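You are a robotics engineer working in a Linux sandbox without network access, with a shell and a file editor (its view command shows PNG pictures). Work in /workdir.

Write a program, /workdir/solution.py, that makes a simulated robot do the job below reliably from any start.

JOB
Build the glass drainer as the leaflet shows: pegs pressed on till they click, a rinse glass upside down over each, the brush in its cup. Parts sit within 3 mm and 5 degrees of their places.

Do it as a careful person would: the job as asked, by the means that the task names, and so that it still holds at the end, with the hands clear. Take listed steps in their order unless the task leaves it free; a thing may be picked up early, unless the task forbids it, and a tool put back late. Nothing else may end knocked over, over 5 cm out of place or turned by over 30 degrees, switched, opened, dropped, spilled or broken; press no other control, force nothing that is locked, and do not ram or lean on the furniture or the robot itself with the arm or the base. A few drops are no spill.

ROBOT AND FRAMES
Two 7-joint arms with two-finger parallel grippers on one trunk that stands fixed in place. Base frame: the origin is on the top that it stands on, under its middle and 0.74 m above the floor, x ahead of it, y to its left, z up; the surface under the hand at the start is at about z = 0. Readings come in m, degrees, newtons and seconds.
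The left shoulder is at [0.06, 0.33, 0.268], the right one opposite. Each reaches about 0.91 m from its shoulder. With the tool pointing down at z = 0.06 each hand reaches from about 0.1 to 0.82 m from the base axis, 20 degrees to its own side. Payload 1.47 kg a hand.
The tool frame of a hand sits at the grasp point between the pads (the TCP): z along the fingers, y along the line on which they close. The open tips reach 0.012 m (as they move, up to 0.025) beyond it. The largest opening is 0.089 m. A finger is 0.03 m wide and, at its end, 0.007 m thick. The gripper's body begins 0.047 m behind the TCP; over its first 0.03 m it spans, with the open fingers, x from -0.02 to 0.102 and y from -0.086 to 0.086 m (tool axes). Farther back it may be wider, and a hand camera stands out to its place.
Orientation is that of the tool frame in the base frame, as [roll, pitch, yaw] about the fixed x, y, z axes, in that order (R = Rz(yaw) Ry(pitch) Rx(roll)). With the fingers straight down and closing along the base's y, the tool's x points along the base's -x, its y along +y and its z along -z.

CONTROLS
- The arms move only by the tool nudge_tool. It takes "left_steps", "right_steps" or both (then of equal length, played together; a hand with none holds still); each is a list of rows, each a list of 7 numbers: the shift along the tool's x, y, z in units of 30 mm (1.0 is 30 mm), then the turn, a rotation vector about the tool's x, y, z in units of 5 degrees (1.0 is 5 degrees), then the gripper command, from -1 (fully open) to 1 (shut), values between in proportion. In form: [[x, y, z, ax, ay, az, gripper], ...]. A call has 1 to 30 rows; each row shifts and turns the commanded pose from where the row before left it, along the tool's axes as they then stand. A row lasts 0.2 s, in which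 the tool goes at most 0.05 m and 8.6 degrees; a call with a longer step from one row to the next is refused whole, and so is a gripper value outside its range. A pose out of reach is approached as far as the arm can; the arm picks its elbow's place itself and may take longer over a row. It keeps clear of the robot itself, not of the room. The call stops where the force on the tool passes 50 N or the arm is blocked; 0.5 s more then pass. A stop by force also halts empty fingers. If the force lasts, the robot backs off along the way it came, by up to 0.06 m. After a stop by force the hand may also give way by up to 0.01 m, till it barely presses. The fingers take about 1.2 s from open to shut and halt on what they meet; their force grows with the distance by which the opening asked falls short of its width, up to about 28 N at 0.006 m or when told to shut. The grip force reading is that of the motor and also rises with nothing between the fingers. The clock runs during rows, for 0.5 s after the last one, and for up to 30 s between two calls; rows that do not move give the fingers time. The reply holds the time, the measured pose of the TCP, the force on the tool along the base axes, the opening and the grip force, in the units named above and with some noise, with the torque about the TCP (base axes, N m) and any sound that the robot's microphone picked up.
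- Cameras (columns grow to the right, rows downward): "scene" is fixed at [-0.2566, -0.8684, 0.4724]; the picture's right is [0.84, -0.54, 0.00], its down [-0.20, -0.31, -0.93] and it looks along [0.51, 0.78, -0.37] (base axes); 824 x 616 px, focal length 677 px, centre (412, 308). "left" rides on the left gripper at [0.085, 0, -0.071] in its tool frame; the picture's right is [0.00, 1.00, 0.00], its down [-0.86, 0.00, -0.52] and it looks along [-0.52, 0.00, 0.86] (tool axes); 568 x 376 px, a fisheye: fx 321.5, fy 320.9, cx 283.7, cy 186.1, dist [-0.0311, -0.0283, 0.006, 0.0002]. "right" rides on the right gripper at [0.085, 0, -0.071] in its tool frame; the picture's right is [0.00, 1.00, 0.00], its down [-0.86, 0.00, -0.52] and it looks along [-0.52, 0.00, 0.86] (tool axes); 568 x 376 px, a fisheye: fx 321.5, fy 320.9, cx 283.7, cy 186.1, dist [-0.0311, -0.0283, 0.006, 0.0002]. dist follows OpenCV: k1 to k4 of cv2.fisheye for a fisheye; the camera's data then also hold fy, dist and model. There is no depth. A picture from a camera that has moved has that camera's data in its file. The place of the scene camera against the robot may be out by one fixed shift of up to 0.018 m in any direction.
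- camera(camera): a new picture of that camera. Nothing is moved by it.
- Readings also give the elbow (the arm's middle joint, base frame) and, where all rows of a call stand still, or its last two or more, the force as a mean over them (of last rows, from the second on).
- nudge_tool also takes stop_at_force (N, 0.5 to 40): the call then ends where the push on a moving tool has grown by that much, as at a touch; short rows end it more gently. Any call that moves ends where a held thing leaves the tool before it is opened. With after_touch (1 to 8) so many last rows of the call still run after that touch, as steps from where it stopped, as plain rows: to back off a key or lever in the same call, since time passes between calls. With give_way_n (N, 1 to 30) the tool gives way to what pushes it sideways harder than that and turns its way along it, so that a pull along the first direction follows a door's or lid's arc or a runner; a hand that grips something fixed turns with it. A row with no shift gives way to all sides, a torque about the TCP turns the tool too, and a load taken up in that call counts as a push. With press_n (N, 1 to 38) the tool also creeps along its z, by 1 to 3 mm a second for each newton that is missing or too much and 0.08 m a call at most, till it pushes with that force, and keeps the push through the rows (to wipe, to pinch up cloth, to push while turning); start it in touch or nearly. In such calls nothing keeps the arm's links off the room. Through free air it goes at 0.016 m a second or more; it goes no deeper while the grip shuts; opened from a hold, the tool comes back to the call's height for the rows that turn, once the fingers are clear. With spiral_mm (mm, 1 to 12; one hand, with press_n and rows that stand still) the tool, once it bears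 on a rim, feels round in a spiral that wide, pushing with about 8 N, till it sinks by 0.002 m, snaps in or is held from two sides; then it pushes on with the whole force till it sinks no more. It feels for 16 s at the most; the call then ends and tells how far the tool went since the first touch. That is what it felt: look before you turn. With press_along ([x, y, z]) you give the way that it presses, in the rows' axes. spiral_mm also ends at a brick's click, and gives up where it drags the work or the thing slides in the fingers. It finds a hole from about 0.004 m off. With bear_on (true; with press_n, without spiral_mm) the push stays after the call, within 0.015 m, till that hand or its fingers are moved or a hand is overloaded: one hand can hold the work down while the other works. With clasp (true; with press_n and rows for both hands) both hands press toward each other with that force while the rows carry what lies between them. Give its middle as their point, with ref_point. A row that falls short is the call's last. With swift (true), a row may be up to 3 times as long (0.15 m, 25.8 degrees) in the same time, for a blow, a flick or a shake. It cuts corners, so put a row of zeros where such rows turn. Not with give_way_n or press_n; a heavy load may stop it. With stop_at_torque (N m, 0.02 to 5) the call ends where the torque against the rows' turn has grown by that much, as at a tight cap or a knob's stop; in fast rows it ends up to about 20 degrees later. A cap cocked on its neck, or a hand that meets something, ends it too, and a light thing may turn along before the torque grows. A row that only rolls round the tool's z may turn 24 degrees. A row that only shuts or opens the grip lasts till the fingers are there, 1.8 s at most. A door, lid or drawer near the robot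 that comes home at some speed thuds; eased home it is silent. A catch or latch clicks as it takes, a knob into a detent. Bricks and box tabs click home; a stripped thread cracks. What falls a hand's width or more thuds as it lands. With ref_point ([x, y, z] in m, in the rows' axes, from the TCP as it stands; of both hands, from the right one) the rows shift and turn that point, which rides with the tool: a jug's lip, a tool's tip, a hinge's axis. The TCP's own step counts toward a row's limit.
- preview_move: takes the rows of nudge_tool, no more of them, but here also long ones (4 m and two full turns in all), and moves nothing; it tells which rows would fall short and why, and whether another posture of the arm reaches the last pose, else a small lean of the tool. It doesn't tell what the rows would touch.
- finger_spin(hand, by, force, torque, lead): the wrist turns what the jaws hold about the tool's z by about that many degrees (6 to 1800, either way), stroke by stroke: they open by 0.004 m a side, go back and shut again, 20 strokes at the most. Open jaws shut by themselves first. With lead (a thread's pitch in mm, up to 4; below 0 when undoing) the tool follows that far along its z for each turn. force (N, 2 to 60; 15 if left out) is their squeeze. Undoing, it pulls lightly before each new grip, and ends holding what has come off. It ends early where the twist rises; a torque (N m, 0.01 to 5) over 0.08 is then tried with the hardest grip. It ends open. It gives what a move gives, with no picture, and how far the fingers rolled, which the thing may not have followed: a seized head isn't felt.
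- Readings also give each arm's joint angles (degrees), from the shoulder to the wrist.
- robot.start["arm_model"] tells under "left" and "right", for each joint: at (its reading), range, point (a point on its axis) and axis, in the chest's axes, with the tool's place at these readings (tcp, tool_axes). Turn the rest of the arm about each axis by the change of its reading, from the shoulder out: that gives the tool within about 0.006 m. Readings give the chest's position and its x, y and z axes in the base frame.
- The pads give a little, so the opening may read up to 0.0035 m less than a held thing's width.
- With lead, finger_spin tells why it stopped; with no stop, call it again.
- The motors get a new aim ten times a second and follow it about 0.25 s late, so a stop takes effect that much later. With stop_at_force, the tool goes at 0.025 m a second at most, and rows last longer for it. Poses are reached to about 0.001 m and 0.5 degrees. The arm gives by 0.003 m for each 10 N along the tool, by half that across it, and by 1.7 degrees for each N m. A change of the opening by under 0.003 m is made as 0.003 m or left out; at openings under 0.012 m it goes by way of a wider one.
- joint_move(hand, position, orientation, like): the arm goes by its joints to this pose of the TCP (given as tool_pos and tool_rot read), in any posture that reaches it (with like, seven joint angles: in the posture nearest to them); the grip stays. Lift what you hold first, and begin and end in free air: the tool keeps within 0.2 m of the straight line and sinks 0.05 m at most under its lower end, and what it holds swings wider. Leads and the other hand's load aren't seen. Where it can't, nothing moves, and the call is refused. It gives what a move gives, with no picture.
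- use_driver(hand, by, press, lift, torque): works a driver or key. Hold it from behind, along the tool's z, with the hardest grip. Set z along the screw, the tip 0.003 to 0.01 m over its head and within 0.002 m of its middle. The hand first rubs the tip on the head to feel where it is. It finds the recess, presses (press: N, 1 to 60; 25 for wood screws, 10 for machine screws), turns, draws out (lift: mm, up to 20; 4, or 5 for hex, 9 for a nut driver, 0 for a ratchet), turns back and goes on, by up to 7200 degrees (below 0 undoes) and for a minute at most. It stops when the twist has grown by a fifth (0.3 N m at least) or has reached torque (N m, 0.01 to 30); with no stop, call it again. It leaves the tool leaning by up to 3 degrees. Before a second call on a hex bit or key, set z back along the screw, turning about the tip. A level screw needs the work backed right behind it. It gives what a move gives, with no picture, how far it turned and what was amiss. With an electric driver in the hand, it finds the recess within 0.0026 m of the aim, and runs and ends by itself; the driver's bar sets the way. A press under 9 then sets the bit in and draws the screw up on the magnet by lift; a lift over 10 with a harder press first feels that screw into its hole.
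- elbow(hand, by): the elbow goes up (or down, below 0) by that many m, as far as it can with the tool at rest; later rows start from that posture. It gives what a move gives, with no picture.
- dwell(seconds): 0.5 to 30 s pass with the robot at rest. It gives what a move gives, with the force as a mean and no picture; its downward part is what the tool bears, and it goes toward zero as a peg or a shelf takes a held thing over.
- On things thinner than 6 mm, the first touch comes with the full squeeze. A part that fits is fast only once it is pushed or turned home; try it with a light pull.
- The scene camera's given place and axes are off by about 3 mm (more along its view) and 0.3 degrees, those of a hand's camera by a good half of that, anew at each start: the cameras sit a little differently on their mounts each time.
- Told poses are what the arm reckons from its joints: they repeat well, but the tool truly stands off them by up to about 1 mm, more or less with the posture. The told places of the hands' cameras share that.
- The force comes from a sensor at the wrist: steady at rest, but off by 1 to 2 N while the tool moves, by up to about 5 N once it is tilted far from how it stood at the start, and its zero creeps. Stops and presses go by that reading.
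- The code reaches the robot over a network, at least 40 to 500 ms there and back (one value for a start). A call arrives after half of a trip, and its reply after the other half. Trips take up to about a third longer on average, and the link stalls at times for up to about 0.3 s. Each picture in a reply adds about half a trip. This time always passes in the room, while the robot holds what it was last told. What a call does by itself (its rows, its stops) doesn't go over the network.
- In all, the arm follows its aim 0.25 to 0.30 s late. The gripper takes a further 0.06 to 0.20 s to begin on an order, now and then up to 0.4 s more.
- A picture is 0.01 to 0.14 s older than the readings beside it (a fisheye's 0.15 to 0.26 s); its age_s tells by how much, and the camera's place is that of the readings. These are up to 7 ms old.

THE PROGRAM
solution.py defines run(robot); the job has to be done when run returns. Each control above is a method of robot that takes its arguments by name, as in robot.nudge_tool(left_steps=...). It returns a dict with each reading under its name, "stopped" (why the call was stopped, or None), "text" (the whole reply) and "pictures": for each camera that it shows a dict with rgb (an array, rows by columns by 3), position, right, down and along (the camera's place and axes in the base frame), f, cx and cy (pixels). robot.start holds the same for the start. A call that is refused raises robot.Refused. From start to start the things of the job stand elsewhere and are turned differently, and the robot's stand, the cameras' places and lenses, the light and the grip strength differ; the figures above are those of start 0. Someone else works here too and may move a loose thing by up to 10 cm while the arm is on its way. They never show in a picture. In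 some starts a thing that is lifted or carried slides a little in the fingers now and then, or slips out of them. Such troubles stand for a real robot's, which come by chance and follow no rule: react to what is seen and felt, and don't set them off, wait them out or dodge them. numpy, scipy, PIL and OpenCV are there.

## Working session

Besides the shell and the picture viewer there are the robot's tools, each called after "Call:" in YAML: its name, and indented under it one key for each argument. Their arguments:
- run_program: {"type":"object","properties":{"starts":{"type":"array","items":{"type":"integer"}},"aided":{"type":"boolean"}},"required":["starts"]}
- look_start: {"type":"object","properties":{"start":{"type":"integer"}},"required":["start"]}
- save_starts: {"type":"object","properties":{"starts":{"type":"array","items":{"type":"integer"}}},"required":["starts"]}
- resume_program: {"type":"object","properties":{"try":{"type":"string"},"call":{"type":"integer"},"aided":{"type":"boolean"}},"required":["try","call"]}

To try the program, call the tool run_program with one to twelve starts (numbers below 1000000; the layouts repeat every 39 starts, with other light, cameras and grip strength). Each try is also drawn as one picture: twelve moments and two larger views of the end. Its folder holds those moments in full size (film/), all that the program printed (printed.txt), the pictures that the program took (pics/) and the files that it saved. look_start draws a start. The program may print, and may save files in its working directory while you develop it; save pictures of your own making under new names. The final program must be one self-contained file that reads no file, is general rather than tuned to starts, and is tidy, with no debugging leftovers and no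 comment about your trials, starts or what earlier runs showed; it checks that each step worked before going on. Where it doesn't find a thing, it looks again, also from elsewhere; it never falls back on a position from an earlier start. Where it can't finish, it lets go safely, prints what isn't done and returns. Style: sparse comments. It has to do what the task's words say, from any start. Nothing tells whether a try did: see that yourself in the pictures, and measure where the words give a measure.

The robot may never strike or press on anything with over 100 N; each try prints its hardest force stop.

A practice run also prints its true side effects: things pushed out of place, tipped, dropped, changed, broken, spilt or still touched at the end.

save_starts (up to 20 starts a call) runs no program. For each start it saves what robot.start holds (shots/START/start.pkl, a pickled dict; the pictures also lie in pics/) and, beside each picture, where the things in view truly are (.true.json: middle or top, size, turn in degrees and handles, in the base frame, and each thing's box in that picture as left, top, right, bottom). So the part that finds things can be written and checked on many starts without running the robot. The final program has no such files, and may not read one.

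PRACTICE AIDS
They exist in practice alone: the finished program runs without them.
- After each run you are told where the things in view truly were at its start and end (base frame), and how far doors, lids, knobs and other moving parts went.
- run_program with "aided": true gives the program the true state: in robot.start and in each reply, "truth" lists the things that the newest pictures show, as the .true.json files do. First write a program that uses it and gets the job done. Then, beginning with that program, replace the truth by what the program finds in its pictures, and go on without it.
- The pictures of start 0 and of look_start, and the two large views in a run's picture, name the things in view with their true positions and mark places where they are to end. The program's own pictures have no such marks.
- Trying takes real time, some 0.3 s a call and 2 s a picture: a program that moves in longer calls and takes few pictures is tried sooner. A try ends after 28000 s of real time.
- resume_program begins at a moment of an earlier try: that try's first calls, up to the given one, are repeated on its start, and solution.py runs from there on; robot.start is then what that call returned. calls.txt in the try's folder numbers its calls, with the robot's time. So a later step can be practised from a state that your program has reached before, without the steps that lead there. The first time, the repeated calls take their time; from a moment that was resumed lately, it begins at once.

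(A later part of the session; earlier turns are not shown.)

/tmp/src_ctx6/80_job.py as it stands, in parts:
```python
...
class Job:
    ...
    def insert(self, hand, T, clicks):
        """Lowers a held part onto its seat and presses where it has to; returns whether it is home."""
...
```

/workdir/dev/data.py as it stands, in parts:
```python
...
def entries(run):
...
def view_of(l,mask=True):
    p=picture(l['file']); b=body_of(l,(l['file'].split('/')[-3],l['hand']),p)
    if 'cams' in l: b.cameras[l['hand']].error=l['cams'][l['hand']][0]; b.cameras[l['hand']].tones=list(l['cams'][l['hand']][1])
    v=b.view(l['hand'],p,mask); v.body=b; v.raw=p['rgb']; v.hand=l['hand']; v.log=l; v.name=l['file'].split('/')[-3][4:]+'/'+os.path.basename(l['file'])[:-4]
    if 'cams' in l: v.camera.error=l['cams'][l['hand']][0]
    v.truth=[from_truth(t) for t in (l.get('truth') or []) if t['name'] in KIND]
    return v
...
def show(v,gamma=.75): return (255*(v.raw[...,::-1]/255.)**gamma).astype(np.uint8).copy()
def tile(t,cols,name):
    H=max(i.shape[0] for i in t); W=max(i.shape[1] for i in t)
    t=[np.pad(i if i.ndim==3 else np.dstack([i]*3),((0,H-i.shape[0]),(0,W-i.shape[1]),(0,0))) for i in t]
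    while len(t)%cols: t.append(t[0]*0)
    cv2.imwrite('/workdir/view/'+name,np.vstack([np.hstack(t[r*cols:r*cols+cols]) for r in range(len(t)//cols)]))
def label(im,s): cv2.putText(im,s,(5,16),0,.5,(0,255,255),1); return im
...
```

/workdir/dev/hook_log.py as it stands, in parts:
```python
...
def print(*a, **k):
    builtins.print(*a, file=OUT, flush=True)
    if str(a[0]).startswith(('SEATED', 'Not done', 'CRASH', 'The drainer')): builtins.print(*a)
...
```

```bash
cd /workdir; cat src/80_job.py; cat dev/hook_log.py; cat dev/build.sh
```

```text
# ---------------------------------------------------------------- the job

PATIENCE = 12


class Job:
    def __init__(self, robot):
        self.body = Body(robot)
        self.world, self.planner = self.body.world, Planner(self.body.world)
        self.sight, self.base_touched = Sight(self.body), False

    def fits(self, hand, T, planned, opening, skip):
        """Whether a corrected pose is still near the planned one, with room for the hand."""
        distance, angle = gap(T, planned)
        return distance < 0.015 and angle < 12 and Space(self.world, hand, opening, skip=skip).hand_room(T[None])[0] > 0.001

    def clasp(self, hand, thing, G, width):
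        body = self.body
        self.sight.touched()
        body.fingers(hand, 0.0)
        if abs(body.opening(hand) + 0.0015 - width) > 0.005:
            raise Mishap(f"the {hand} fingers did not close on the {thing.kind}")
        body.holds[hand] = Hold(thing, G, width)

    def take(self, way):
        body, thing, hand, grip = self.body, way.thing, way.hand, way.grip
        planned, back = thing.T, way.pick.hover[:3, 3] - way.pick.T[:3, 3]
        body.fingers(hand, grip.opening)
        body.travel(hand, way.pick.q_hover, way.pick.q)
        for start, end in ((1, 0.55), (0.55, 0)):
            self.sight.confirm(hand, thing)
            T = thing.T @ inv(planned) @ way.pick.T
            if not self.fits(hand, T, way.pick.T, grip.opening, [thing, *self.planner.under(thing.kind, thing.T)]):
                raise Mishap(f"the {thing.kind} cannot be taken as planned")
            body.exits[hand] = pose(back) @ T
            if not end:
                self.world.things.remove(thing)
                body.loss = thing.middle
            body.move(hand, pose(start * back) @ T, pose(end * back) @ T, stop_at_force=6)
        self.clasp(hand, thing, grip.T, grip.width)
        lifted = move_balls(body.exits[hand][None], body.load(hand))[0]
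        under_trunk = (FIXED.distance(lifted[:, :3]) - lifted[:, 3]).min() < 0.01
        body.move(hand, pose(0.015 * Z) @ T, pose(0.025 * Z) @ T if under_trunk else body.exits[hand])
        body.exits[hand] = None

    def height(self, hand, T):
        return self.body.pose(hand)[2, 3] - T[2, 3]

    def lower(self, hand, T):
        """Lowers a held part toward the tool pose T until it bears."""
        body = self.body
        body.exits[hand] = pose(self.height(hand, T) * Z) @ T
        self.sight.touched()
        body.move(hand, body.exits[hand])
        for height, pace, force in ((0.032, 0.01, 4), (0.004, 0.01, 4), (-0.004, 0.001, 3)):
            if body.slide(hand, pose(height * Z) @ T, pace=pace, stop_at_force=force):
                break

    def insert(self, hand, T, clicks):
        """Lowers a held part onto its seat and presses where it has to; returns whether it is home."""
        body, snaps = self.body, self.body.snaps
        presses = [dict(press_n=30, spiral_mm=4), dict(press_n=38, spiral_mm=4)]
        if not clicks:
            presses = [dict(press_n=7), dict(press_n=8, spiral_mm=4)]
        self.lower(hand, T)
        for press in presses:
            if body.snaps == snaps if clicks else self.height(hand, T) > 0.003:
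                rows = [np.eye(4)] * (3 if "spiral_mm" in press else 15)
                body.nudge(hand, rows, press_along=(-T[2, :3]).tolist(), **press)
        if clicks:
            return body.snaps > snaps or self.height(hand, T) < 0.001
        return self.height(hand, T) < 0.003

    def let_go(self, hand):
        hold, self.body.holds[hand] = self.body.holds[hand], None
        self.body.fingers(hand, release_opening(hold.width))

    def release(self, hand, T, seat=None):
        thing = self.body.holds[hand].thing
        thing.T, thing.seat = T, seat
        self.world.things.append(thing)
        self.let_go(hand)
        self.body.withdraw(hand)

    def set_down(self, hand, put, T):
        """Sets a held part down on the bench by a reach that leaves it at the pose T."""
        body, hold = self.body, self.body.holds[hand]
        part = put.T @ inv(hold.G)
        body.travel(hand, put.q_hover, put.q)
        self.sight.finder.digest(self.sight.check_hold(hand))
        if not self.fits(hand, part @ hold.G, put.T, release_opening(hold.width), []):
            raise Mishap(f"the {hold.thing.kind} cannot be set down as planned")
        self.lower(hand, part @ hold.G)
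        if self.height(hand, part @ hold.G) > 0.012:
            body.fail(hand, f"met something under the {hold.thing.kind}")
        self.release(hand, T)
        body.loss = hold.thing.middle
        self.sight.snap(hand)

    def hand_over(self, giver, grip):
        body, taker, hold = self.body, other(giver), self.body.holds[giver]
        meetings = self.planner.meetings(hold.thing, giver, hold.G, hold.width, grip)
        if not meetings:
            raise Mishap("the hands find no place to meet")
        give, take = meetings[0]
        G = hold.G @ inv(give.T) @ take.T
        body.travel(giver, give.q)
        body.fingers(taker, grip.opening)
        body.travel(taker, take.q_hover, take.q)
        self.sight.check_hold(giver)
        T = body.pose(giver) @ inv(hold.G) @ G
        distance, angle = gap(T, take.T)
        if distance > 0.015 or angle > 15:
            raise Mishap(f"the {hold.thing.kind} has slid too far to be handed over")
        body.exits[taker] = T @ inv(take.T) @ take.hover
        body.move(taker, body.exits[taker], T, stop_at_force=6)
        self.clasp(taker, hold.thing, G, grip.width)
        body.exits[taker], body.exits[giver] = None, give.hover
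        self.let_go(giver)
        body.withdraw(giver)

    def seat(self, hand, seat):
        body, world, hold = self.body, self.world, self.body.holds[hand]
        thing, kind = hold.thing, hold.thing.kind
        puts = world.all("base") and self.planner.placings(thing, hand, hold.G, hold.width, seat, near=body.joints(hand))
        if not puts:
            raise Mishap(f"the {hand} hand cannot bring the {kind} to its place")
        put = puts[0]
        place = inv(world.base.T) @ put.T @ inv(hold.G)
        body.travel(hand, put.q_hover, put.q)
        self.base_touched = True
        for _ in range(3):
            self.sight.check_base(self.sight.check_hold(hand))
            T = world.base.T @ place @ hold.G
            if not self.fits(hand, T, put.T, release_opening(hold.width), self.planner.under(kind, world.base.T @ place)):
                raise Mishap(f"the {kind} cannot be put on as planned")
            if self.insert(hand, T, clicks=kind == "peg"):
                break
            body.withdraw(hand)
        else:
            raise Mishap(f"the {kind} did not go home")
        self.release(hand, world.base.T @ place, seat)
        body.loss = thing.middle
        self.sight.inspect(thing)
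        self.base_touched = False

    def advance(self, kind, seat):
        """Brings one part to its seat, or one stop nearer to it."""
        if "base" in self.sight.missing() or all(thing.seat is not None for thing in self.world.all(kind)):
            self.sight.search()
        way = self.world.all("base") and self.planner.choose(kind, seat)
        if not way:
            self.world.refused.clear()
            self.world.things = [thing for thing in self.world.things if thing.kind != kind or thing.seat is not None]
            raise Mishap(f"no {kind} was found that can be brought to the base")
        self.take(way)
        if way.stop:
            return self.set_down(way.hand, *way.stop)
        if way.second:
            self.hand_over(way.hand, way.second)
        self.seat(other(way.hand) if way.second else way.hand, seat)

    def put_away(self, hand):
        hold, near = self.body.holds[hand], self.body.joints(hand)
        stops = [stop for rest in RESTS[hold.thing.kind]
                 for stop in self.planner.stops(hold.thing, hand, hold.G, hold.width, rest, near=near, count=2)]
        if not stops:
            raise Mishap(f"there is no room to set the {hold.thing.kind} down")
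        self.set_down(hand, *min(stops, key=lambda stop: stop[0].cost))

    def free_hands(self):
        body = self.body
        for hand in HANDS:
            if not body.holds[hand] and body.asked[hand] == 0:
                body.fingers(hand, release_opening(body.opening(hand)))
            body.withdraw(hand)
        for hand in HANDS:
            if body.holds[hand]:
                self.put_away(hand)

    def recover(self):
        body = self.body
        self.free_hands()
        self.sight.touched()
        if body.loss is not None and self.sight.missing():
            self.sight.look(body.loss * (1, 1, 0), 0.3)
        if self.world.all("base") and (self.base_touched or self.sight.missing()):
            self.sight.inspect()
            self.base_touched = False
        if self.sight.missing():
            self.sight.search(body.loss)

    def build(self):
        """Fills the seats in order; returns the last mishap if it has to give up."""
        failures, trouble, fewest = 0, None, len(self.world.open_seats())
        while (self.world.open_seats() or trouble) and failures < PATIENCE:
            try:
                if trouble:
                    self.recover()
                trouble = None
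                for kind, seat in self.world.open_seats()[:1]:
                    self.advance(kind, seat)
                failures += 0.25
            except Mishap as mishap:
                failures, trouble = failures + 1, mishap
            if len(self.world.open_seats()) < fewest:
                failures, fewest = 0, len(self.world.open_seats())
                self.world.refused.clear()
        return trouble

    def let_down(self, hand):
        """Lowers a held part straight down until it bears, and leaves it there."""
        body = self.body
        body.exits[hand] = T = body.pose(hand)
        body.slide(hand, pose(-T[2, 3] * Z) @ T, pace=0.015, stop_at_force=4)
        if body.holds[hand]:
            self.let_go(hand)
        body.withdraw(hand)

    def stand_clear(self):
        body = self.body
        for _ in range(3):
            with suppress(Mishap):
                self.free_hands()
        for hand in HANDS:
            with suppress(Mishap):
                if body.holds[hand]:
                    self.let_down(hand)
                parts = np.array([(*thing.middle, 0.06) for thing in self.world.assembly]).reshape(-1, 4)
                if ball_gaps(body.balls(hand), parts).min(initial=1) < 0.08:
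                    body.park(hand, parts, parts)

    def work(self):
        self.sight.begin()
        trouble = self.build()
        self.stand_clear()
        if self.world.open_seats():
            left = ", ".join(f"{kind} {KIT[kind] - seat}" for kind, seat in self.world.open_seats())
            print(f"Not done: {left} ({trouble or 'it would not stay in place'})")
        else:
            print(f"The drainer is built, but not checked: {trouble}" if trouble else "The drainer is built.")


def run(robot):
    Job(robot).work()


# ---- dev only: logging
import pickle, time, traceback, sys, builtins
OUT = open('dev.txt', 'w')
def print(*a, **k):
    builtins.print(*a, file=OUT, flush=True)
    if str(a[0]).startswith(('SEATED', 'Not done', 'CRASH', 'The drainer')): builtins.print(*a)
LOG = []
VERBOSE = 1
class Spy:
    def __init__(s, r):
        s.r, s.start, s.Refused, s.n, s.last = r, r.start, r.Refused, 0, r.start
        if not all(h in r.start.get('pictures', {}) for h in HANDS): s.start = {**r.start, 'pictures': {h: r.camera(camera=h)['pictures'][h] for h in HANDS}}
    def __getattr__(s, name):
        def call(**kw):
            s.n += 1; t = time.time()
            try: out = getattr(s.r, name)(**kw)
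            except s.Refused as e:
                s.n -= 1
                print(f'#{s.n} REFUSED', e, {k: np.round(v, 3).tolist() if k != 'hand' else v for k, v in kw.items() if 'steps' not in k}, [s.last.get(h + '_joint angles') for h in HANDS]); raise
            s.last = out if name != 'camera' else {**s.last, **out}
            if name == 'joint_move':
                h = kw['hand']; q = from_reading(h, [kw['like'], out[h + '_joint angles']]); e = link_poses(h, q)[:, 3, :3, 3]
                if norm(e[0] - e[1]) > .03 or abs(q[0] - q[1]).max() > rad(15): print(f'#{s.n} POSTURE OFF', round(norm(e[0] - e[1]), 3), deg(q).round().tolist())
            if name not in ('camera', 'dwell') and (VERBOSE > 1 or VERBOSE and (out['stopped'] or 'heard' in out['text'] or 'press_n' in kw or 'short' in out['text'])):
                h = kw.get('hand') or ('left' if 'left_steps' in kw else 'right')
                opt = {k: v for k, v in kw.items() if k not in ('left_steps', 'right_steps', 'hand', 'position', 'orientation', 'like', 'press_along')}
                txt = [l for l in out['text'].split('\n') if not l.startswith(('left_', 'right_', 'time', 'chest')) and 'joints allow' not in l]
                txt = [l.split(';')[0].replace('the force on the tool changed by as much as was asked', 'touch') for l in txt]
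                fr = sys._getframe(1); who = []
                while fr and len(who) < 8: who.append(fr.f_code.co_name); fr = fr.f_back
                who = [w for w in who if w not in ('nudge', 'slide', 'move', 'walk', 'work', 'run', 'advance', 'command', 'wrapped')][:2]
                print(f"#{s.n} t{out['time']:.0f} {name[:5]} {h[0]} {'<'.join(who)} {opt or ''} p{out[h+'_tool_pos']} F{out[h+'_wrist_force']} w{out[h+'_gripper_width']}", ' '.join(txt)[:300])
            return out
        return call
KIND={'drip pan':'pan','rinse glass':'glass','glass brush':'brush','drying peg':'peg','drainer base':'base','glass drainer leaflet':'leaflet'}
def stack(k=7):
    fr = sys._getframe(2); who = []
    while fr and len(who) < k: who.append(fr.f_code.co_name); fr = fr.f_back
    return [w for w in who if not w.startswith(('w_', 'wrapped'))]
_view = Body.view
def w_view(self, hand, picture, mask_load=True):
    v = _view(self, hand, picture, mask_load)
    if mask_load:
        LOG.append(dict(n=self.robot.n, hand=hand, reply={k: x for k, x in self.reply.items() if k.startswith(HANDS)}, truth=self.robot.last.get('truth'), who=stack(),
            holds={h: x and (x.thing.kind, x.G, x.width) for h, x in self.holds.items()}, things=[(t.kind, t.T, t.seat) for t in self.world.things],
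            cams={h: (c.error, list(c.tones)) for h, c in self.cameras.items()}))
    return v
Body.view = w_view
def err(body, t, frame=None):
    c = [o for o in body.robot.last.get('truth') or [] if KIND.get(o['name']) == t.kind]
    if not c: return ''
    o = min(c, key=lambda o: norm(o['centre'] - t.middle)); d = t.middle - o['centre']
    if frame is not None: d = d @ frame[:3, :3]
    s = 'err%s' % (d * 1000).round(1).tolist()
    if t.kind in ('base', 'pan'): s += ' %.1fdeg' % ((heading(t.T[:3, 0]) - o['yaw'] + 90) % 180 - 90)
    else: s += ' tilt %.0f/%.0f' % (lean(t.T), o['tilt'])
    return s
def around(cls, name, after=None, before=None):
    f = getattr(cls, name)
    def wrapped(self, *a, **k):
        x = before and before(self, *a, **k)
        try: r = f(self, *a, **k)
        except Mishap:
            if after: after(self, x, None, *a, **k)
            raise
        if after: after(self, x, r, *a, **k)
        return r
    setattr(cls, name, wrapped)
def mm(A, B): return '%s %.1fdeg' % (((inv(A) @ B)[:3, 3] * 1000).round(1).tolist(), gap(A, B)[1])
def listing(b): return ' '.join('%s%s%s' % (t.kind[:2], '' if t.rest == RESTS[t.kind][0] else int(t.rest), str(t.middle[:2].round(3).tolist()).replace(' ', '')) for t in b.world.things if t.seat is None)
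around(Sight, 'begin', lambda s, x, r: print('surveyed', len(LOG), listing(s.body), 'missing', s.missing(), [err(s.body, t, t.T) for t in s.world.all('base')]))
around(Sight, 'search', lambda s, x, r, *a: print(f'#{s.body.robot.n} searched', len(LOG) - x, listing(s.body), 'missing', s.missing()), lambda s, *a: len(LOG))
around(Sight, 'confirm', lambda s, x, r, h, t: print(f'  #{s.body.robot.n} confirm', t.kind, 'ev %.2f' % s.finder.evidences.get(t, 9), 'moved %.1f %.1fdeg' % (gap(x, t.T)[0] * 1000, gap(x, t.T)[1]), err(s.body, t)), lambda s, h, t: t.T)
def w_hold(s, x, v, h):
    hold = s.body.holds[h]
    if hold:
        t = Thing(hold.thing.kind, s.body.pose(h) @ inv(hold.G)); t0 = Thing(t.kind, s.body.pose(h) @ inv(x))
        print(f'  #{s.body.robot.n} hold', t.kind, 'moved', mm(pose(apply(inv(x), MIDDLE[t.kind] * Z)), pose(apply(inv(hold.G), MIDDLE[t.kind] * Z), (inv(hold.G) @ x)[:3, :3])), err(s.body, t), 'was', err(s.body, t0))
around(Sight, 'check_hold', w_hold, lambda s, h: s.body.holds[h].G)
def truth_of(body, t):
    c = [o for o in body.robot.last.get('truth') or [] if KIND.get(o['name']) == t.kind]
    return min(c, key=lambda o: norm(o['centre'] - t.middle)) if c else None
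def w_base(s, x, r, v):
    if x is not None and s.world.all('base'):
        B = s.world.base
        print(f'  #{s.body.robot.n} base moved', mm(x, B.T), 'match', np.round(agreement([v], s.world.assembly, s.world.things) or -1, 2), err(s.body, B, B.T))
around(Sight, 'check_base', w_base, lambda s, *a: s.world.base.T)
def w_parts(s, views):
    w = s.world; B = w.base; out = []
    for t in w.assembly:
        if t.kind == 'glass':
            T = t.T; fit([Group([t], play=ON_BENCH / 2)], views, w.things); d = (t.T - T)[:3, 3] @ B.T[:3, :3]; t.T = T
            o, p = truth_of(s.body, t), truth_of(s.body, Thing('peg', B.T @ SEATS['peg'][t.seat]))
            out.append('g%d %s' % (t.seat, (d[:2] * 1000).round(1).tolist()) + (' true %s' % (((np.array(o['centre']) - p['centre']) @ B.T[:3, :3])[:2] * 1000).round(1).tolist() if o and p else ''))
    print(f'  #{s.body.robot.n} inspect match %.2f' % agreement(views, w.assembly, w.things), err(s.body, B, B.T), *out)
    return list(w.assembly)
around(Sight, 'check_parts', lambda s, x, r, v: [print('MISHAP unseated', t.kind, t in s.world.things) for t in x if t not in s.world.assembly], w_parts)
around(Finder, 'relocate', lambda s, x, r, v, t: print('MISHAP relocated', mm(x, t[0].T)), lambda s, v, t: t[0].T)
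around(Body, 'ease_out', lambda s, x, r, h: gap(x[0], s.pose(h))[0] > .003 and print(f'  #{s.robot.n} eased', h, ((s.pose(h) - x[0])[:3, 3] * 1000).round(), '%.3f -> %.3f' % (x[1], s.space(h).room(s.joints(h)[None])[0])), lambda s, h: (s.pose(h), s.space(h).room(s.joints(h)[None])[0]))
around(Job, 'lower', lambda s, x, r, h, T: print('  lowered', round(s.height(h, T) * 1000, 1)))
around(Job, 'insert', lambda s, x, r, h, T, **k: print('  inserted', r, round(s.height(h, T) * 1000, 1)))
around(Job, 'clasp', lambda s, x, r, h, t, *a: print(f'  #{s.body.robot.n} t{s.body.reply["time"]:.0f} clasp', t.kind, s.body.opening(h), s.body.pose(h)[:3, 3].round(3)))
def w_mishap(self, text):
    Exception.__init__(self, text); print('MISHAP', text)
Mishap.__init__ = w_mishap
def dump_world(w, name):
    im = np.dstack([(w.clutter_gap == 0) * 255, np.clip(w.wood, 0, 2) * 60 + (w.wood > 0) * 80, (w.room_depth > 0) * 80 + w.covered * 170]).astype(np.uint8)
    cv2.imwrite(name, cv2.resize(im[::-1], None, fx=2, fy=2, interpolation=0))
def w_advance(self, *a):
    b = self.body
    small = {k: (v.astype(np.float16) if getattr(v, 'dtype', None) == np.float64 and v.shape == CELLS.shape[:2] else v) for k, v in vars(self.world).items() if k in ('wood', 'clear', 'looks', 'known', 'stood')}
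    pickle.dump(dict(world=small, things=[vars(t) for t in self.world.things], asked=b.asked, cams={h: (c.error, c.tones) for h, c in b.cameras.items()}), open(f'state_{b.robot.n}.pkl', 'wb'))
    print(f'== #{b.robot.n} t{b.reply["time"]:.0f} advance', a)
around(Job, 'advance', None, w_advance)
around(Planner, 'choose', lambda s, x, w, *a: w and print('  way', w.hand, w.thing.kind, w.thing.middle.round(3), 'tilt %.0f' % lean(w.pick.T @ DOWN), 'second' if w.second else 'stop %s' % w.stop[1][:2, 3].round(2) if w.stop else '', 'cost %.1f' % w.cost))
def restore(job, name):
    d = pickle.load(open('/workdir/runs/' + name, 'rb')); job.body.asked = d['asked']
    vars(job.world).update({k: v.astype(float) if v.dtype == np.float16 else v for k, v in d['world'].items()})
    def make(v): t = Thing(v['kind'], v['T']); vars(t).update(v); return t
    job.world.things = [make(v) for v in d['things']]; job.world.update()
    for h, c in job.body.cameras.items(): c.error, c.tones = d['cams'][h]
    job.sight.begin = lambda: None
def run(robot):
    job = Job(Spy(robot)); t = time.time()
    try: MAIN(job)
    except Exception: print('CRASH', traceback.format_exc()[-1200:])
    print('SEATED', sum(t.seat is not None for t in job.world.things), 'calls', job.body.robot.n, 'pictures', len(LOG), 'wall %.0f cpu %.0f' % (time.time() - t, time.process_time()))
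    pickle.dump(LOG, open('log.pkl', 'wb')); dump_world(job.world, 'world.png')
MAIN = Job.work
#!/bin/bash
# usage: dev/build.sh [hook ...]
cd /workdir; cat src/*.py > solution.py; for h in "$@"; do cat dev/hook_$h.py >> solution.py; done; python3 -m py_compile solution.py && wc -l solution.py
```

```bash
cd /workdir; cat dev/data.py; cat dev/show.sh; cat dev/summary.sh; grep -n "" runs/022_start5/dev.txt | sed -n '60,175p' | cut -c1-220
```

```text
import os, sys, glob, json, pickle, numpy as np, cv2
os.environ['OMP_NUM_THREADS']='1'
NS={}
exec(''.join(open(f).read() for f in sorted(glob.glob('/workdir/src/*.py'))),NS)
globals().update(NS)
KIND={'drip pan':'pan','rinse glass':'glass','glass brush':'brush','drying peg':'peg','drainer base':'base','glass drainer leaflet':'leaflet'}
RUNS=['007_start2','011_start2','011_start0','011_start29','014_start0','014_start29','014_start16','014_start20','014_start21','014_start7']
def from_truth(t):
    k=KIND[t['name']]; tilt=min(RESTS[k],key=lambda r:abs(r-t['tilt']))
    if k=='leaflet': return Thing(k,pose([*t['centre'][:2],0])@turn(2,t['yaw']))
    n=Thing(k,resting(k,tilt,t['centre'][:2],t['yaw'] if tilt not in (0,180) or k in('base','pan') else 0))
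    n.up=t['centre'][2]-n.middle[2]
    if abs(n.up)>.003 and k!='base': n.T=pose(n.up*Z)@n.T
    return n
class FakeRobot:
    def __init__(s,r): s.start=r
def entries(run):
    L=pickle.load(open(f'/workdir/runs/{run}/log.pkl','rb'))
    fs=sorted((f for f in glob.glob(f'/workdir/runs/{run}/pics/*.png') if 'scene' not in f), key=lambda f:(int(os.path.basename(f).split('_')[0]),f))
    if len(fs)==len(L)+2: fs=fs[2:]
    assert len(fs)==len(L),(run,len(fs),len(L))
    for l,f in zip(L,fs):
        assert l['hand'] in f,(l['hand'],f)
        l['file']=f
    return L
def picture(f):
    d=json.load(open(f[:-4]+'.json')); d['rgb']=cv2.imread(f)[...,::-1].copy(); return d
CAMS={}
def body_of(l,key=None,pic=None):
    b=Body.__new__(Body);b.cameras={h:CAMS.setdefault(key,None) or Camera(pic) for h in [key[1]]}; CAMS[key]=b.cameras[key[1]]; b.reply=l['reply']; b.holds={h:x and Hold(Thing(x[0],np.eye(4)),x[1],x[2]) for h,x in (l.get('holds') or dict.fromkeys(HANDS)).items()}
    return b
def view_of(l,mask=True):
    p=picture(l['file']); b=body_of(l,(l['file'].split('/')[-3],l['hand']),p)
    if 'cams' in l: b.cameras[l['hand']].error=l['cams'][l['hand']][0]; b.cameras[l['hand']].tones=list(l['cams'][l['hand']][1])
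    v=b.view(l['hand'],p,mask); v.body=b; v.raw=p['rgb']; v.hand=l['hand']; v.log=l; v.name=l['file'].split('/')[-3][4:]+'/'+os.path.basename(l['file'])[:-4]
    if 'cams' in l: v.camera.error=l['cams'][l['hand']][0]
    v.truth=[from_truth(t) for t in (l.get('truth') or []) if t['name'] in KIND]
    return v
def start_views(s):
    r=pickle.load(open(f'/workdir/shots/{s}/start.pkl','rb')); out=[]
    for h in HANDS:
        p=r['pictures'][h]; v=body_of(dict(reply=r),(s,h),p).view(h,p); v.raw=p['rgb']; v.hand=h; v.name=f'{s}/{h}'; out.append(v)
    return out
def show(v,gamma=.75): return (255*(v.raw[...,::-1]/255.)**gamma).astype(np.uint8).copy()
def tile(t,cols,name):
    H=max(i.shape[0] for i in t); W=max(i.shape[1] for i in t)
    t=[np.pad(i if i.ndim==3 else np.dstack([i]*3),((0,H-i.shape[0]),(0,W-i.shape[1]),(0,0))) for i in t]
    while len(t)%cols: t.append(t[0]*0)
    cv2.imwrite('/workdir/view/'+name,np.vstack([np.hstack(t[r*cols:r*cols+cols]) for r in range(len(t)//cols)]))
def label(im,s): cv2.putText(im,s,(5,16),0,.5,(0,255,255),1); return im
def draw(v,things,sc=1,im=None,col=(0,0,255)):
    im=cv2.resize(show(v),None,fx=sc,fy=sc,interpolation=cv2.INTER_CUBIC) if im is None else im
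    for t in things:
        eye=apply(inv(t.T),v.eye)
        for p in SHAPES[t.kind]:
            P,_=p.outline(eye,norm(eye-p.centre)*.012)
            for u in (v.project(apply(t.T,P))+.5)*sc-.5: cv2.circle(im,tuple(np.round(u).astype(int).tolist()),1,col,-1 if sc>1 else 0)
    return im

def selfcal(r):
    L=entries(r); k=next((i for i,l in enumerate(L) if l['who'][1] not in('begin','look')),len(L))
    V=[view_of(l) for l in L[:k]]; tr=[]
    for v in V:
        for t in v.truth:
            if not any(norm(t.middle-o.middle)<.02 and o.kind==t.kind for o in tr): tr.append(t)
    th=[Thing(t.kind,t.T.copy()) for t in tr]
    fit([Group([t]) for t in th],V,th,cameras=[CAMS[r,h] for h in HANDS])
    return L[k:],th

def things_of(l):
    out=[]
    for k,T,seat in l['things']: t=Thing(k,T); t.seat=seat; out.append(t)
    return out
def held(v):
    h=v.body.holds[v.hand]; return Thing(h.thing.kind,v.body.pose(v.hand)@inv(h.G))
def world_of(run,n):
    d=pickle.load(open(f'/workdir/runs/{run}/state_{n}.pkl','rb')); w=World(np.zeros((1,4)))
    vars(w).update({k:v.astype(float) if v.dtype==np.float16 else v for k,v in d['world'].items()})
    def make(v): t=Thing(v['kind'],v['T']); vars(t).update(v); return t
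    w.things=[make(v) for v in d['things']]; w.update(); return w
#!/bin/bash
# usage: show.sh run [context]
cut -c1-330 runs/$1/dev.txt | grep -v 'POSTURE OFF' | sed 's/stopped in row//; s/{.stop_at_force.: \([0-9]\)}/f\1/; s/the \(left\|right\) tool went since the first touch/went/; s/REFUSED it found no way there; nothing moved/REFUSED/' | grep -v '  lowered' | grep -B${2:-4} -A${3:-0} -E 'MISHAP|CRASH|searched'
#!/bin/bash
# usage: summary.sh runprefix
cd /workdir
for r in runs/$1*; do echo "$r: $(grep -h '^SEATED' $r/dev.txt) | $(grep -h '^MISHAP' $r/dev.txt | sed 's/MISHAP //; s/the //g' | sort | uniq -c | awk '{$1=$1};1' | tr '\n' ';')"; done
60:  inserted True 0.3
61:  #232 inspect match 0.85 err[-0.4, 0.4, -15.0] 0.1deg
62:== #232 t397 advance ('peg', 0)
63:  way right peg [0.309 0.224 0.014] tilt 15 stop [ 0.41 -0.29] cost 4.1
64:MISHAP the right arm finds no free way
65:== #236 t438 advance ('peg', 0)
66:  way left peg [0.309 0.224 0.014] tilt 15 stop [ 0.2  -0.14] cost 5.3
67:  #242 confirm peg ev 0.99 moved 1.9 0.1deg err[-0.0, -1.7, 0.3] tilt 102/102
68:  #245 confirm peg ev 0.99 moved 0.3 0.0deg err[0.3, -1.7, 0.3] tilt 102/102
69:  #247 t460 clasp peg 0.0168 [0.305 0.204 0.029]
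70:  #256 hold peg moved [0.0, 0.0, 0.0] 0.0deg err[0.4, 0.3, 5.0] tilt 18/8 was err[0.4, 0.3, 5.0] tilt 18/8
71:#260 t479 nudge l lower<set_down {'stop_at_force': 3} p[0.1957, -0.141, 0.0555] F[-0.7, 0.1, 0.6] w0.0164 stopped in row 5 (left hand): touch
72:  lowered 2.2
73:== #264 t483 advance ('peg', 0)
74:  way left peg [ 0.203 -0.139  0.028] tilt 0  cost 0.9
75:  #273 confirm peg ev 0.99 moved 0.6 0.0deg err[0.1, -0.1, 0.0] tilt 0/0
76:  #276 confirm peg ev 1.00 moved 0.2 0.0deg err[0.1, 0.2, 0.0] tilt 0/0
77:  #278 t507 clasp peg 0.0168 [ 0.203 -0.138  0.051]
78:  #285 hold peg moved [0.1, -0.1, -0.1] 0.3deg err[-0.5, 0.1, -0.3] tilt 0/1 was err[-0.5, 0.3, -0.4] tilt 0/1
79:  #285 base moved [1.1, 0.6, 0.0] 0.0deg match 0.8 err[0.7, 1.0, -15.0] 0.1deg
80:#288 t521 nudge l lower<insert {'stop_at_force': 4} p[0.4609, 0.2346, 0.0906] F[-0.7, 0.3, -0.2] w0.0168 stopped in row 3 (left hand): touch
81:  lowered 14.2
82:#289 t525 nudge l insert<seat {'press_n': 30, 'spiral_mm': 4} p[0.4606, 0.2347, 0.077] F[-0.7, -0.6, 0.5] w0.0168 the left tool went since the first touch: [0.0, 0.0003, -0.0121] heard: snap stopped in row 3 (left han
83:  inserted True 0.6
84:  #297 inspect match 0.83 err[0.0, 0.9, -15.0] 0.1deg
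85:== #297 t534 advance ('glass', 2)
86:  way right glass [0.221 0.056 0.036] tilt 0 second cost 0.0
87:MISHAP the glass is not where it was
88:  #307 confirm glass ev -1.00 moved 0.0 0.0deg err[-50.3, 86.9, 0.0] tilt 0/0
89:== #307 t572 advance ('glass', 2)
90:  way left glass [ 0.39  -0.147  0.036] tilt 0 second cost 0.0
91:  #320 confirm glass ev 0.99 moved 1.0 0.0deg err[1.0, -0.6, 0.0] tilt 0/0
92:  #323 confirm glass ev 0.96 moved 0.2 0.0deg err[1.1, -0.7, 0.0] tilt 0/0
93:  #325 t618 clasp glass 0.056 [ 0.391 -0.148  0.07 ]
94:  #340 hold glass moved [-0.5, -0.1, -0.3] 0.2deg err[0.2, 1.0, -0.3] tilt 86/86 was err[-0.4, 1.1, -0.2] tilt 86/86
95:  #342 t646 clasp glass 0.0504 [0.265 0.065 0.157]
96:  #354 hold glass moved [0.0, 0.1, -0.0] 0.3deg err[0.5, 0.5, 0.4] tilt 180/180 was err[0.4, 0.6, 0.4] tilt 180/180
97:  #354 base moved [-0.3, -0.6, -0.0] 0.0deg match 0.84 err[-0.3, 0.4, -15.0] 0.1deg
98:#358 t670 nudge r lower<insert {'stop_at_force': 3} p[0.3625, 0.1365, 0.0942] F[0.4, -0.3, -0.4] w0.05 stopped in row 6 (right hand): touch
99:  lowered 2.1
100:  inserted True 2.1
101:  #366 inspect match 0.84 err[-0.4, 0.2, -15.0] 0.1deg g2 [-0.5, 0.2] true [0.0, 0.0]
102:== #366 t679 advance ('glass', 1)
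103:  way right glass [0.127 0.127 0.036] tilt 0 second cost 0.0
104:  #374 confirm glass ev 0.99 moved 0.4 0.0deg err[0.1, 0.4, 0.0] tilt 0/0
105:  #377 confirm glass ev 0.99 moved 0.1 0.0deg err[0.1, 0.5, 0.0] tilt 0/0
106:  #379 t713 clasp glass 0.056 [0.128 0.128 0.07 ]
107:#383 POSTURE OFF 0.017 [[75.0, -6.0, 6.0, 52.0, -42.0, 62.0, -60.0], [74.0, -2.0, 8.0, 64.0, 0.0, 66.0, -38.0]]
108:#383 t721 joint r swing_to<travel  p[0.1267, 0.1273, 0.2485] F[0.2, -0.3, -0.8] w0.0176 heard: thud stopped (right hand): the held thing left the tool
109:MISHAP the glass slipped from the right hand
110:  #394 inspect match 0.81 err[-0.5, 0.6, -15.0] 0.1deg g2 [-0.5, -0.0] true [0.0, 0.0]
111:#409 searched 3 ba[0.397,0.17] le[0.636,0.077] br[0.316,-0.06] gl[0.271,-0.031] gl86[0.052,0.074] missing []
112:== #409 t768 advance ('glass', 1)
113:  way right glass [ 0.271 -0.031  0.036] tilt 15 second cost 0.8
114:  #414 confirm glass ev 0.88 moved 0.3 0.0deg err[0.5, 0.3, 0.0] tilt 0/0
115:  #417 confirm glass ev 0.90 moved 0.2 0.0deg err[0.4, 0.5, 0.0] tilt 0/0
116:  #419 t792 clasp glass 0.0556 [ 0.266 -0.029  0.074]
117:#424 REFUSED it found no way there; nothing moved {'hand': 'left', 'position': [0.343, 0.192, 0.26], 'orientation': [-56.951, 2.261, 130.045], 'like': [-1.728, 41.183, -3.499, 111.806, 51.2, 144.808, 110.414]} [[-8.1
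118:  #428 hold glass moved [-0.3, 0.1, 0.2] 0.2deg err[0.3, 0.2, 0.6] tilt 57/57 was err[0.3, 0.4, 1.0] tilt 57/57
119:  #430 t814 clasp glass 0.0504 [0.296 0.155 0.286]
120:  #440 hold glass moved [-0.1, -0.0, -0.3] 0.1deg err[0.2, 0.8, -0.4] tilt 180/180 was err[0.3, 0.9, -0.7] tilt 180/180
121:  #440 base moved [0.3, -0.3, 0.0] 0.2deg match 0.81 err[-0.2, 0.3, -15.0] 0.2deg
122:#444 t835 nudge l lower<insert {'stop_at_force': 3} p[0.412, 0.1853, 0.0927] F[-0.7, -0.5, -0.6] w0.0504 stopped in row 7 (left hand): touch
123:  lowered 0.9
124:  inserted True 0.9
125:  #452 inspect match 0.84 err[-0.3, 0.5, -15.0] 0.1deg g2 [-0.2, -0.1] true [0.0, 0.0] g1 [0.1, 0.4] true [0.7, 0.7]
126:== #452 t845 advance ('glass', 0)
127:MISHAP no glass was found that can be brought to the base
128:  #462 inspect match 0.88 err[-0.1, 0.7, -15.0] 0.2deg g2 [-0.2, 0.3] true [0.0, 0.0] g1 [-0.1, 0.6] true [0.7, 0.7]
129:#472 searched 3 ba[0.397,0.17] le[0.634,0.08] br[0.318,-0.06] gl86[0.057,0.077] missing []
130:== #472 t874 advance ('glass', 0)
131:MISHAP no glass was found that can be brought to the base
132:  #481 inspect match 0.87 err[-0.1, 0.8, -15.0] 0.1deg g2 [-0.1, 0.1] true [0.0, 0.0] g1 [0.6, 0.8] true [0.7, 0.7]
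133:#484 searched 1 ba[0.397,0.17] le[0.637,0.076] br[0.318,-0.06] gl86[0.053,0.071] missing []
134:== #484 t890 advance ('glass', 0)
135:MISHAP no glass was found that can be brought to the base
136:  #494 inspect match 0.87 err[-0.3, 0.8, -15.0] 0.2deg g2 [-0.1, 0.3] true [0.0, 0.0] g1 [0.1, 0.7] true [0.7, 0.7]
137:#509 searched 4 ba[0.397,0.17] le[0.636,0.078] br[0.318,-0.06] gl86[0.055,0.078] missing []
138:== #509 t926 advance ('glass', 0)
139:MISHAP no glass was found that can be brought to the base
140:  #518 inspect match 0.84 err[-0.1, 1.0, -15.0] 0.1deg g2 [-0.2, 0.2] true [0.0, 0.0] g1 [0.5, 0.7] true [0.7, 0.7]
141:#570 searched 10 ba[0.397,0.169] le[0.636,0.078] br[0.318,-0.06] gl86[0.054,0.077] pe[-0.018,-0.328] missing []
142:== #570 t1019 advance ('glass', 0)
143:MISHAP no glass was found that can be brought to the base
144:  #581 inspect match 0.87 err[-0.3, 0.5, -15.0] 0.2deg g2 [-0.4, -0.2] true [0.0, 0.0] g1 [0.3, 0.5] true [0.7, 0.7]
145:#598 searched 5 ba[0.397,0.17] le[0.636,0.078] br[0.318,-0.06] pe[-0.018,-0.328] gl86[0.057,0.069] missing []
146:== #598 t1059 advance ('glass', 0)
147:MISHAP no glass was found that can be brought to the base
148:  #608 inspect match 0.88 err[-0.3, 1.0, -15.0] 0.1deg g2 [-0.1, 0.1] true [0.0, 0.0] g1 [0.6, 0.8] true [0.7, 0.7]
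149:#611 searched 1 ba[0.397,0.17] le[0.636,0.078] br[0.318,-0.06] pe[-0.018,-0.328] gl86[0.053,0.071] missing []
150:== #611 t1078 advance ('glass', 0)
151:MISHAP no glass was found that can be brought to the base
152:  #621 inspect match 0.87 err[-0.1, 0.6, -15.0] 0.1deg g2 [-0.2, 0.3] true [0.0, 0.0] g1 [-0.2, 0.7] true [0.7, 0.7]
153:#635 searched 4 ba[0.396,0.17] le[0.636,0.078] br[0.318,-0.06] pe[-0.018,-0.328] gl86[0.054,0.078] missing []
154:== #635 t1113 advance ('glass', 0)
155:MISHAP no glass was found that can be brought to the base
156:  #645 inspect match 0.84 err[-0.6, 0.2, -15.0] 0.0deg g2 [-0.5, 0.4] true [0.0, 0.0] g1 [0.5, 1.0] true [0.7, 0.7]
157:#655 searched 2 ba[0.397,0.17] le[0.636,0.078] br[0.318,-0.06] pe[-0.018,-0.328] gl86[0.046,0.072] missing []
158:== #655 t1142 advance ('glass', 0)
159:MISHAP no glass was found that can be brought to the base
160:  #664 inspect match 0.85 err[-0.1, 0.3, -15.0] 0.0deg g2 [-0.4, 0.1] true [0.0, 0.0] g1 [0.3, 0.8] true [0.7, 0.7]
161:#667 searched 1 ba[0.396,0.17] le[0.636,0.078] br[0.318,-0.06] pe[-0.018,-0.328] gl86[0.053,0.073] missing []
162:== #667 t1160 advance ('glass', 0)
163:MISHAP no glass was found that can be brought to the base
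164:  #676 inspect match 0.85 err[-0.5, -0.0, -15.0] 0.1deg g2 [-0.4, 0.3] true [0.0, 0.0] g1 [0.5, 1.0] true [0.7, 0.7]
165:#712 searched 9 ba[0.396,0.17] le[0.636,0.078] br[0.318,-0.06] gl86[0.059,0.068] missing []
166:== #712 t1225 advance ('glass', 0)
167:  way right glass [0.059 0.068 0.026] tilt 20 stop [0.21 0.03] cost 11.2
168:  #717 confirm glass ev 0.40 moved 7.0 9.9deg err[-10.2, -4.3, -13.9] tilt 86/48
169:MISHAP the glass is not where it was
170:  #720 confirm glass ev -0.50 moved 0.0 0.0deg err[-10.2, -4.3, -13.9] tilt 86/48
171:== #721 t1245 advance ('glass', 0)
172:MISHAP no glass was found that can be brought to the base
173:Not done: glass 3, brush 1 (no glass was found that can be brought to the base)
174:SEATED 6 calls 721 pictures 143 wall 2403 cpu 320
```

```bash
cd /workdir; cat > /tmp/a.py <<'EOF'
import sys; sys.path.insert(0,'/workdir/dev')
from data import *
L=entries('022_start5')
t=[]
for l in L:
    if l['n'] in (388,401,405,409,717,720):
        v=view_of(l); t.append(label(show(v),str(l['n'])))
        print(l['n'],[ (o['name'],o['centre'],o['tilt'],o['yaw']) for o in l['truth'] if 'glass' in o['name'] and o['centre'][0]<.1])
tile(t,3,'a.png')
EOF
python3 /tmp/a.py
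```

```text
388 [('rinse glass', [0.062, 0.071, 0.041], 45, 99.0)]
401 [('rinse glass', [0.062, 0.071, 0.041], 46, 99.0)]
405 [('rinse glass', [0.062, 0.071, 0.041], 46, 99.0)]
409 [('rinse glass', [0.062, 0.071, 0.041], 46, 99.0)]
717 [('rinse glass', [0.061, 0.073, 0.04], 48, 92.0)]
720 [('rinse glass', [0.061, 0.073, 0.04], 48, 92.0)]
```

View /workdir/view/a.png

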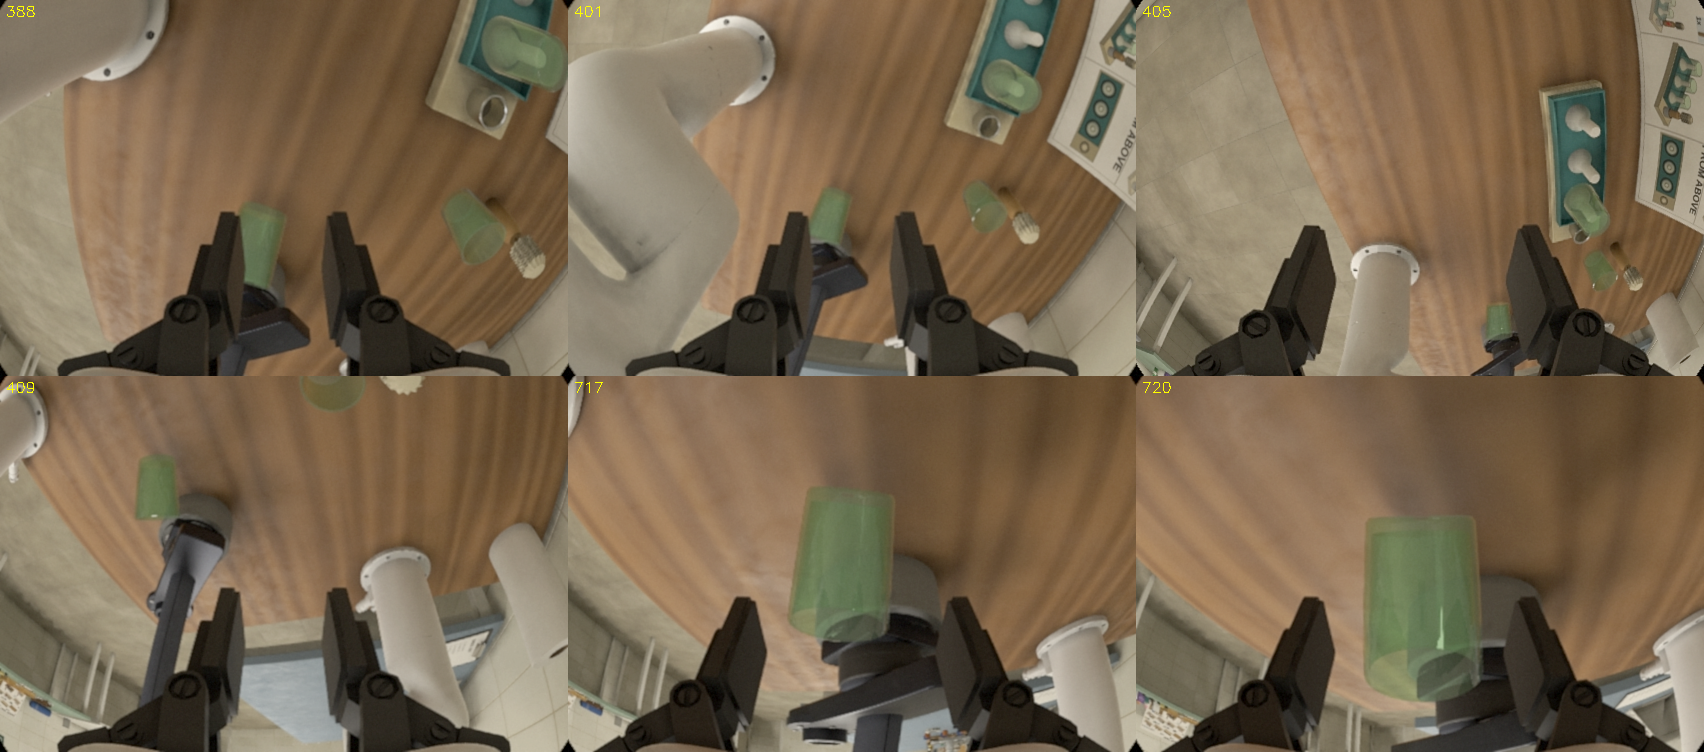

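```bash
cd /workdir; for r in runs/019* runs/020* runs/022*; do grep -H -B3 -A0 'slipped' $r/dev.txt | grep -E 'clasp|left the tool|slipped' | sed 's/runs\///; s/dev.txt//' | cut -c1-150; done
```

```text
019_start4/-  #225 t354 clasp peg 0.0172 [0.299 0.416 0.031]
019_start4/-#226 t356 nudge r take<build  p[0.2997, 0.3943, 0.1017] F[-0.6, 0.8, -1.1] w0.0 stopped in row 4 (right hand): the held thing left the too
019_start4/:MISHAP the peg slipped from the right hand
019_start4/-  #280 t452 clasp peg 0.0168 [ 0.219 -0.215  0.03 ]
019_start4/-#287 t466 joint l swing_to<<genexpr>  p[0.4044, 0.3675, 0.2119] F[0.5, -0.5, 0.2] w0.0 heard: thud stopped (left hand): the held thing lef
019_start4/:MISHAP the peg slipped from the left hand
019_start4/-  #329 t527 clasp peg 0.0168 [0.358 0.46  0.051]
019_start4/-#330 t529 nudge l take<build  p[0.3581, 0.4609, 0.1264] F[0.2, -0.2, 0.2] w0.0 stopped in row 4 (left hand): the held thing left the tool
019_start4/:MISHAP the peg slipped from the left hand
019_start5/-  #374 t613 clasp glass 0.0496 [0.365 0.135 0.092]
019_start5/-#376 t615 joint r swing_to<<genexpr>  p[0.3652, 0.136, 0.167] F[-0.1, -0.5, -0.8] w0.0048 stopped (right hand): the held thing left the to
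019_start5/:MISHAP the glass slipped from the right hand
019_start5/-  #497 t799 clasp glass 0.056 [0.128 0.128 0.07 ]
019_start5/-#499 t803 joint r swing_to<<genexpr>  p[0.1275, 0.1276, 0.1447] F[0.1, -0.8, -0.9] w0.0 stopped (right hand): the held thing left the tool
019_start5/:MISHAP the glass slipped from the right hand
019_start6/-  #204 t323 clasp peg 0.0168 [ 0.198 -0.191  0.03 ]
019_start6/-#209 t333 joint l swing_to<<genexpr>  p[0.2998, 0.0881, 0.2285] F[0.0, -0.3, -0.2] w0.0 heard: thud stops so far: 1, the hardest at 50 N s
019_start6/:MISHAP the peg slipped from the left hand
019_start6/-  #229 t369 clasp peg 0.0168 [0.291 0.203 0.029]
019_start6/-#237 t383 joint r swing_to<<genexpr>  p[0.3002, 0.1098, 0.2146] F[-0.7, 0.4, 0.1] w0.0 heard: thud stops so far: 1, the hardest at 50 N st
019_start6/:MISHAP the peg slipped from the right hand
022_start12/-  #289 t538 clasp glass 0.0557 [0.3   0.01  0.069]
022_start12/-#291 t542 joint l swing_to<travel  p[0.2995, 0.0092, 0.249] F[-0.7, 0.2, -0.1] w0.0228 heard: thud stopped (left hand): the held thing le
022_start12/:MISHAP the glass slipped from the left hand
022_start13/-  #135 t292 clasp peg 0.0168 [0.558 0.301 0.051]
022_start13/-#138 t297 joint l swing_to<travel  p[0.4908, 0.2206, 0.2462] F[-0.2, -2.7, 1.5] w0.0 heard: thud stopped (left hand): the held thing left
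022_start13/:MISHAP the peg slipped from the left hand
022_start13/-#215 t478 joint l swing_to<travel  p[0.6086, 0.471, 0.1953] F[0.1, 0.5, 0.1] w0.0 stopped (left hand): the held thing left the tool
022_start13/:MISHAP the peg slipped from the left hand
022_start13/-  #399 t902 clasp glass 0.056 [0.057 0.128 0.07 ]
022_start13/-#400 t904 nudge r take<build  p[0.0565, 0.1286, 0.1447] F[-1.7, 1.0, 0.1] w0.036 stopped in row 4 (right hand): the held thing left the t
022_start13/:MISHAP the glass slipped from the right hand
022_start5/-  #64 t115 clasp pan 0.084 [0.517 0.571 0.016]
022_start5/-#69 t122 joint l swing_to<travel  p[0.5265, 0.4038, 0.1949] F[2.4, -11.9, 0.6] w0.0536 heard: thud stopped (left hand): the held thing lef
022_start5/:MISHAP the pan slipped from the left hand
022_start5/-  #379 t713 clasp glass 0.056 [0.128 0.128 0.07 ]
022_start5/-#383 t721 joint r swing_to<travel  p[0.1267, 0.1273, 0.2485] F[0.2, -0.3, -0.8] w0.0176 heard: thud stopped (right hand): the held thing l
022_start5/:MISHAP the glass slipped from the right hand
022_start6/-  #146 t262 clasp peg 0.0168 [0.263 0.145 0.051]
022_start6/-#149 t266 joint r swing_to<travel  p[0.3509, 0.0552, 0.2366] F[5.4, -3.6, 2.3] w0.0 heard: thud stopped (right hand): the held thing left 
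022_start6/:MISHAP the peg slipped from the right hand
022_start6/-  #300 t588 clasp peg 0.0168 [ 0.206 -0.05   0.026]
022_start6/-#302 t592 joint l swing_to<travel  p[0.1966, -0.0526, 0.0882] F[-0.1, -1.1, -0.2] w0.0 stopped (left hand): the held thing left the tool
022_start6/:MISHAP the peg slipped from the left hand
```

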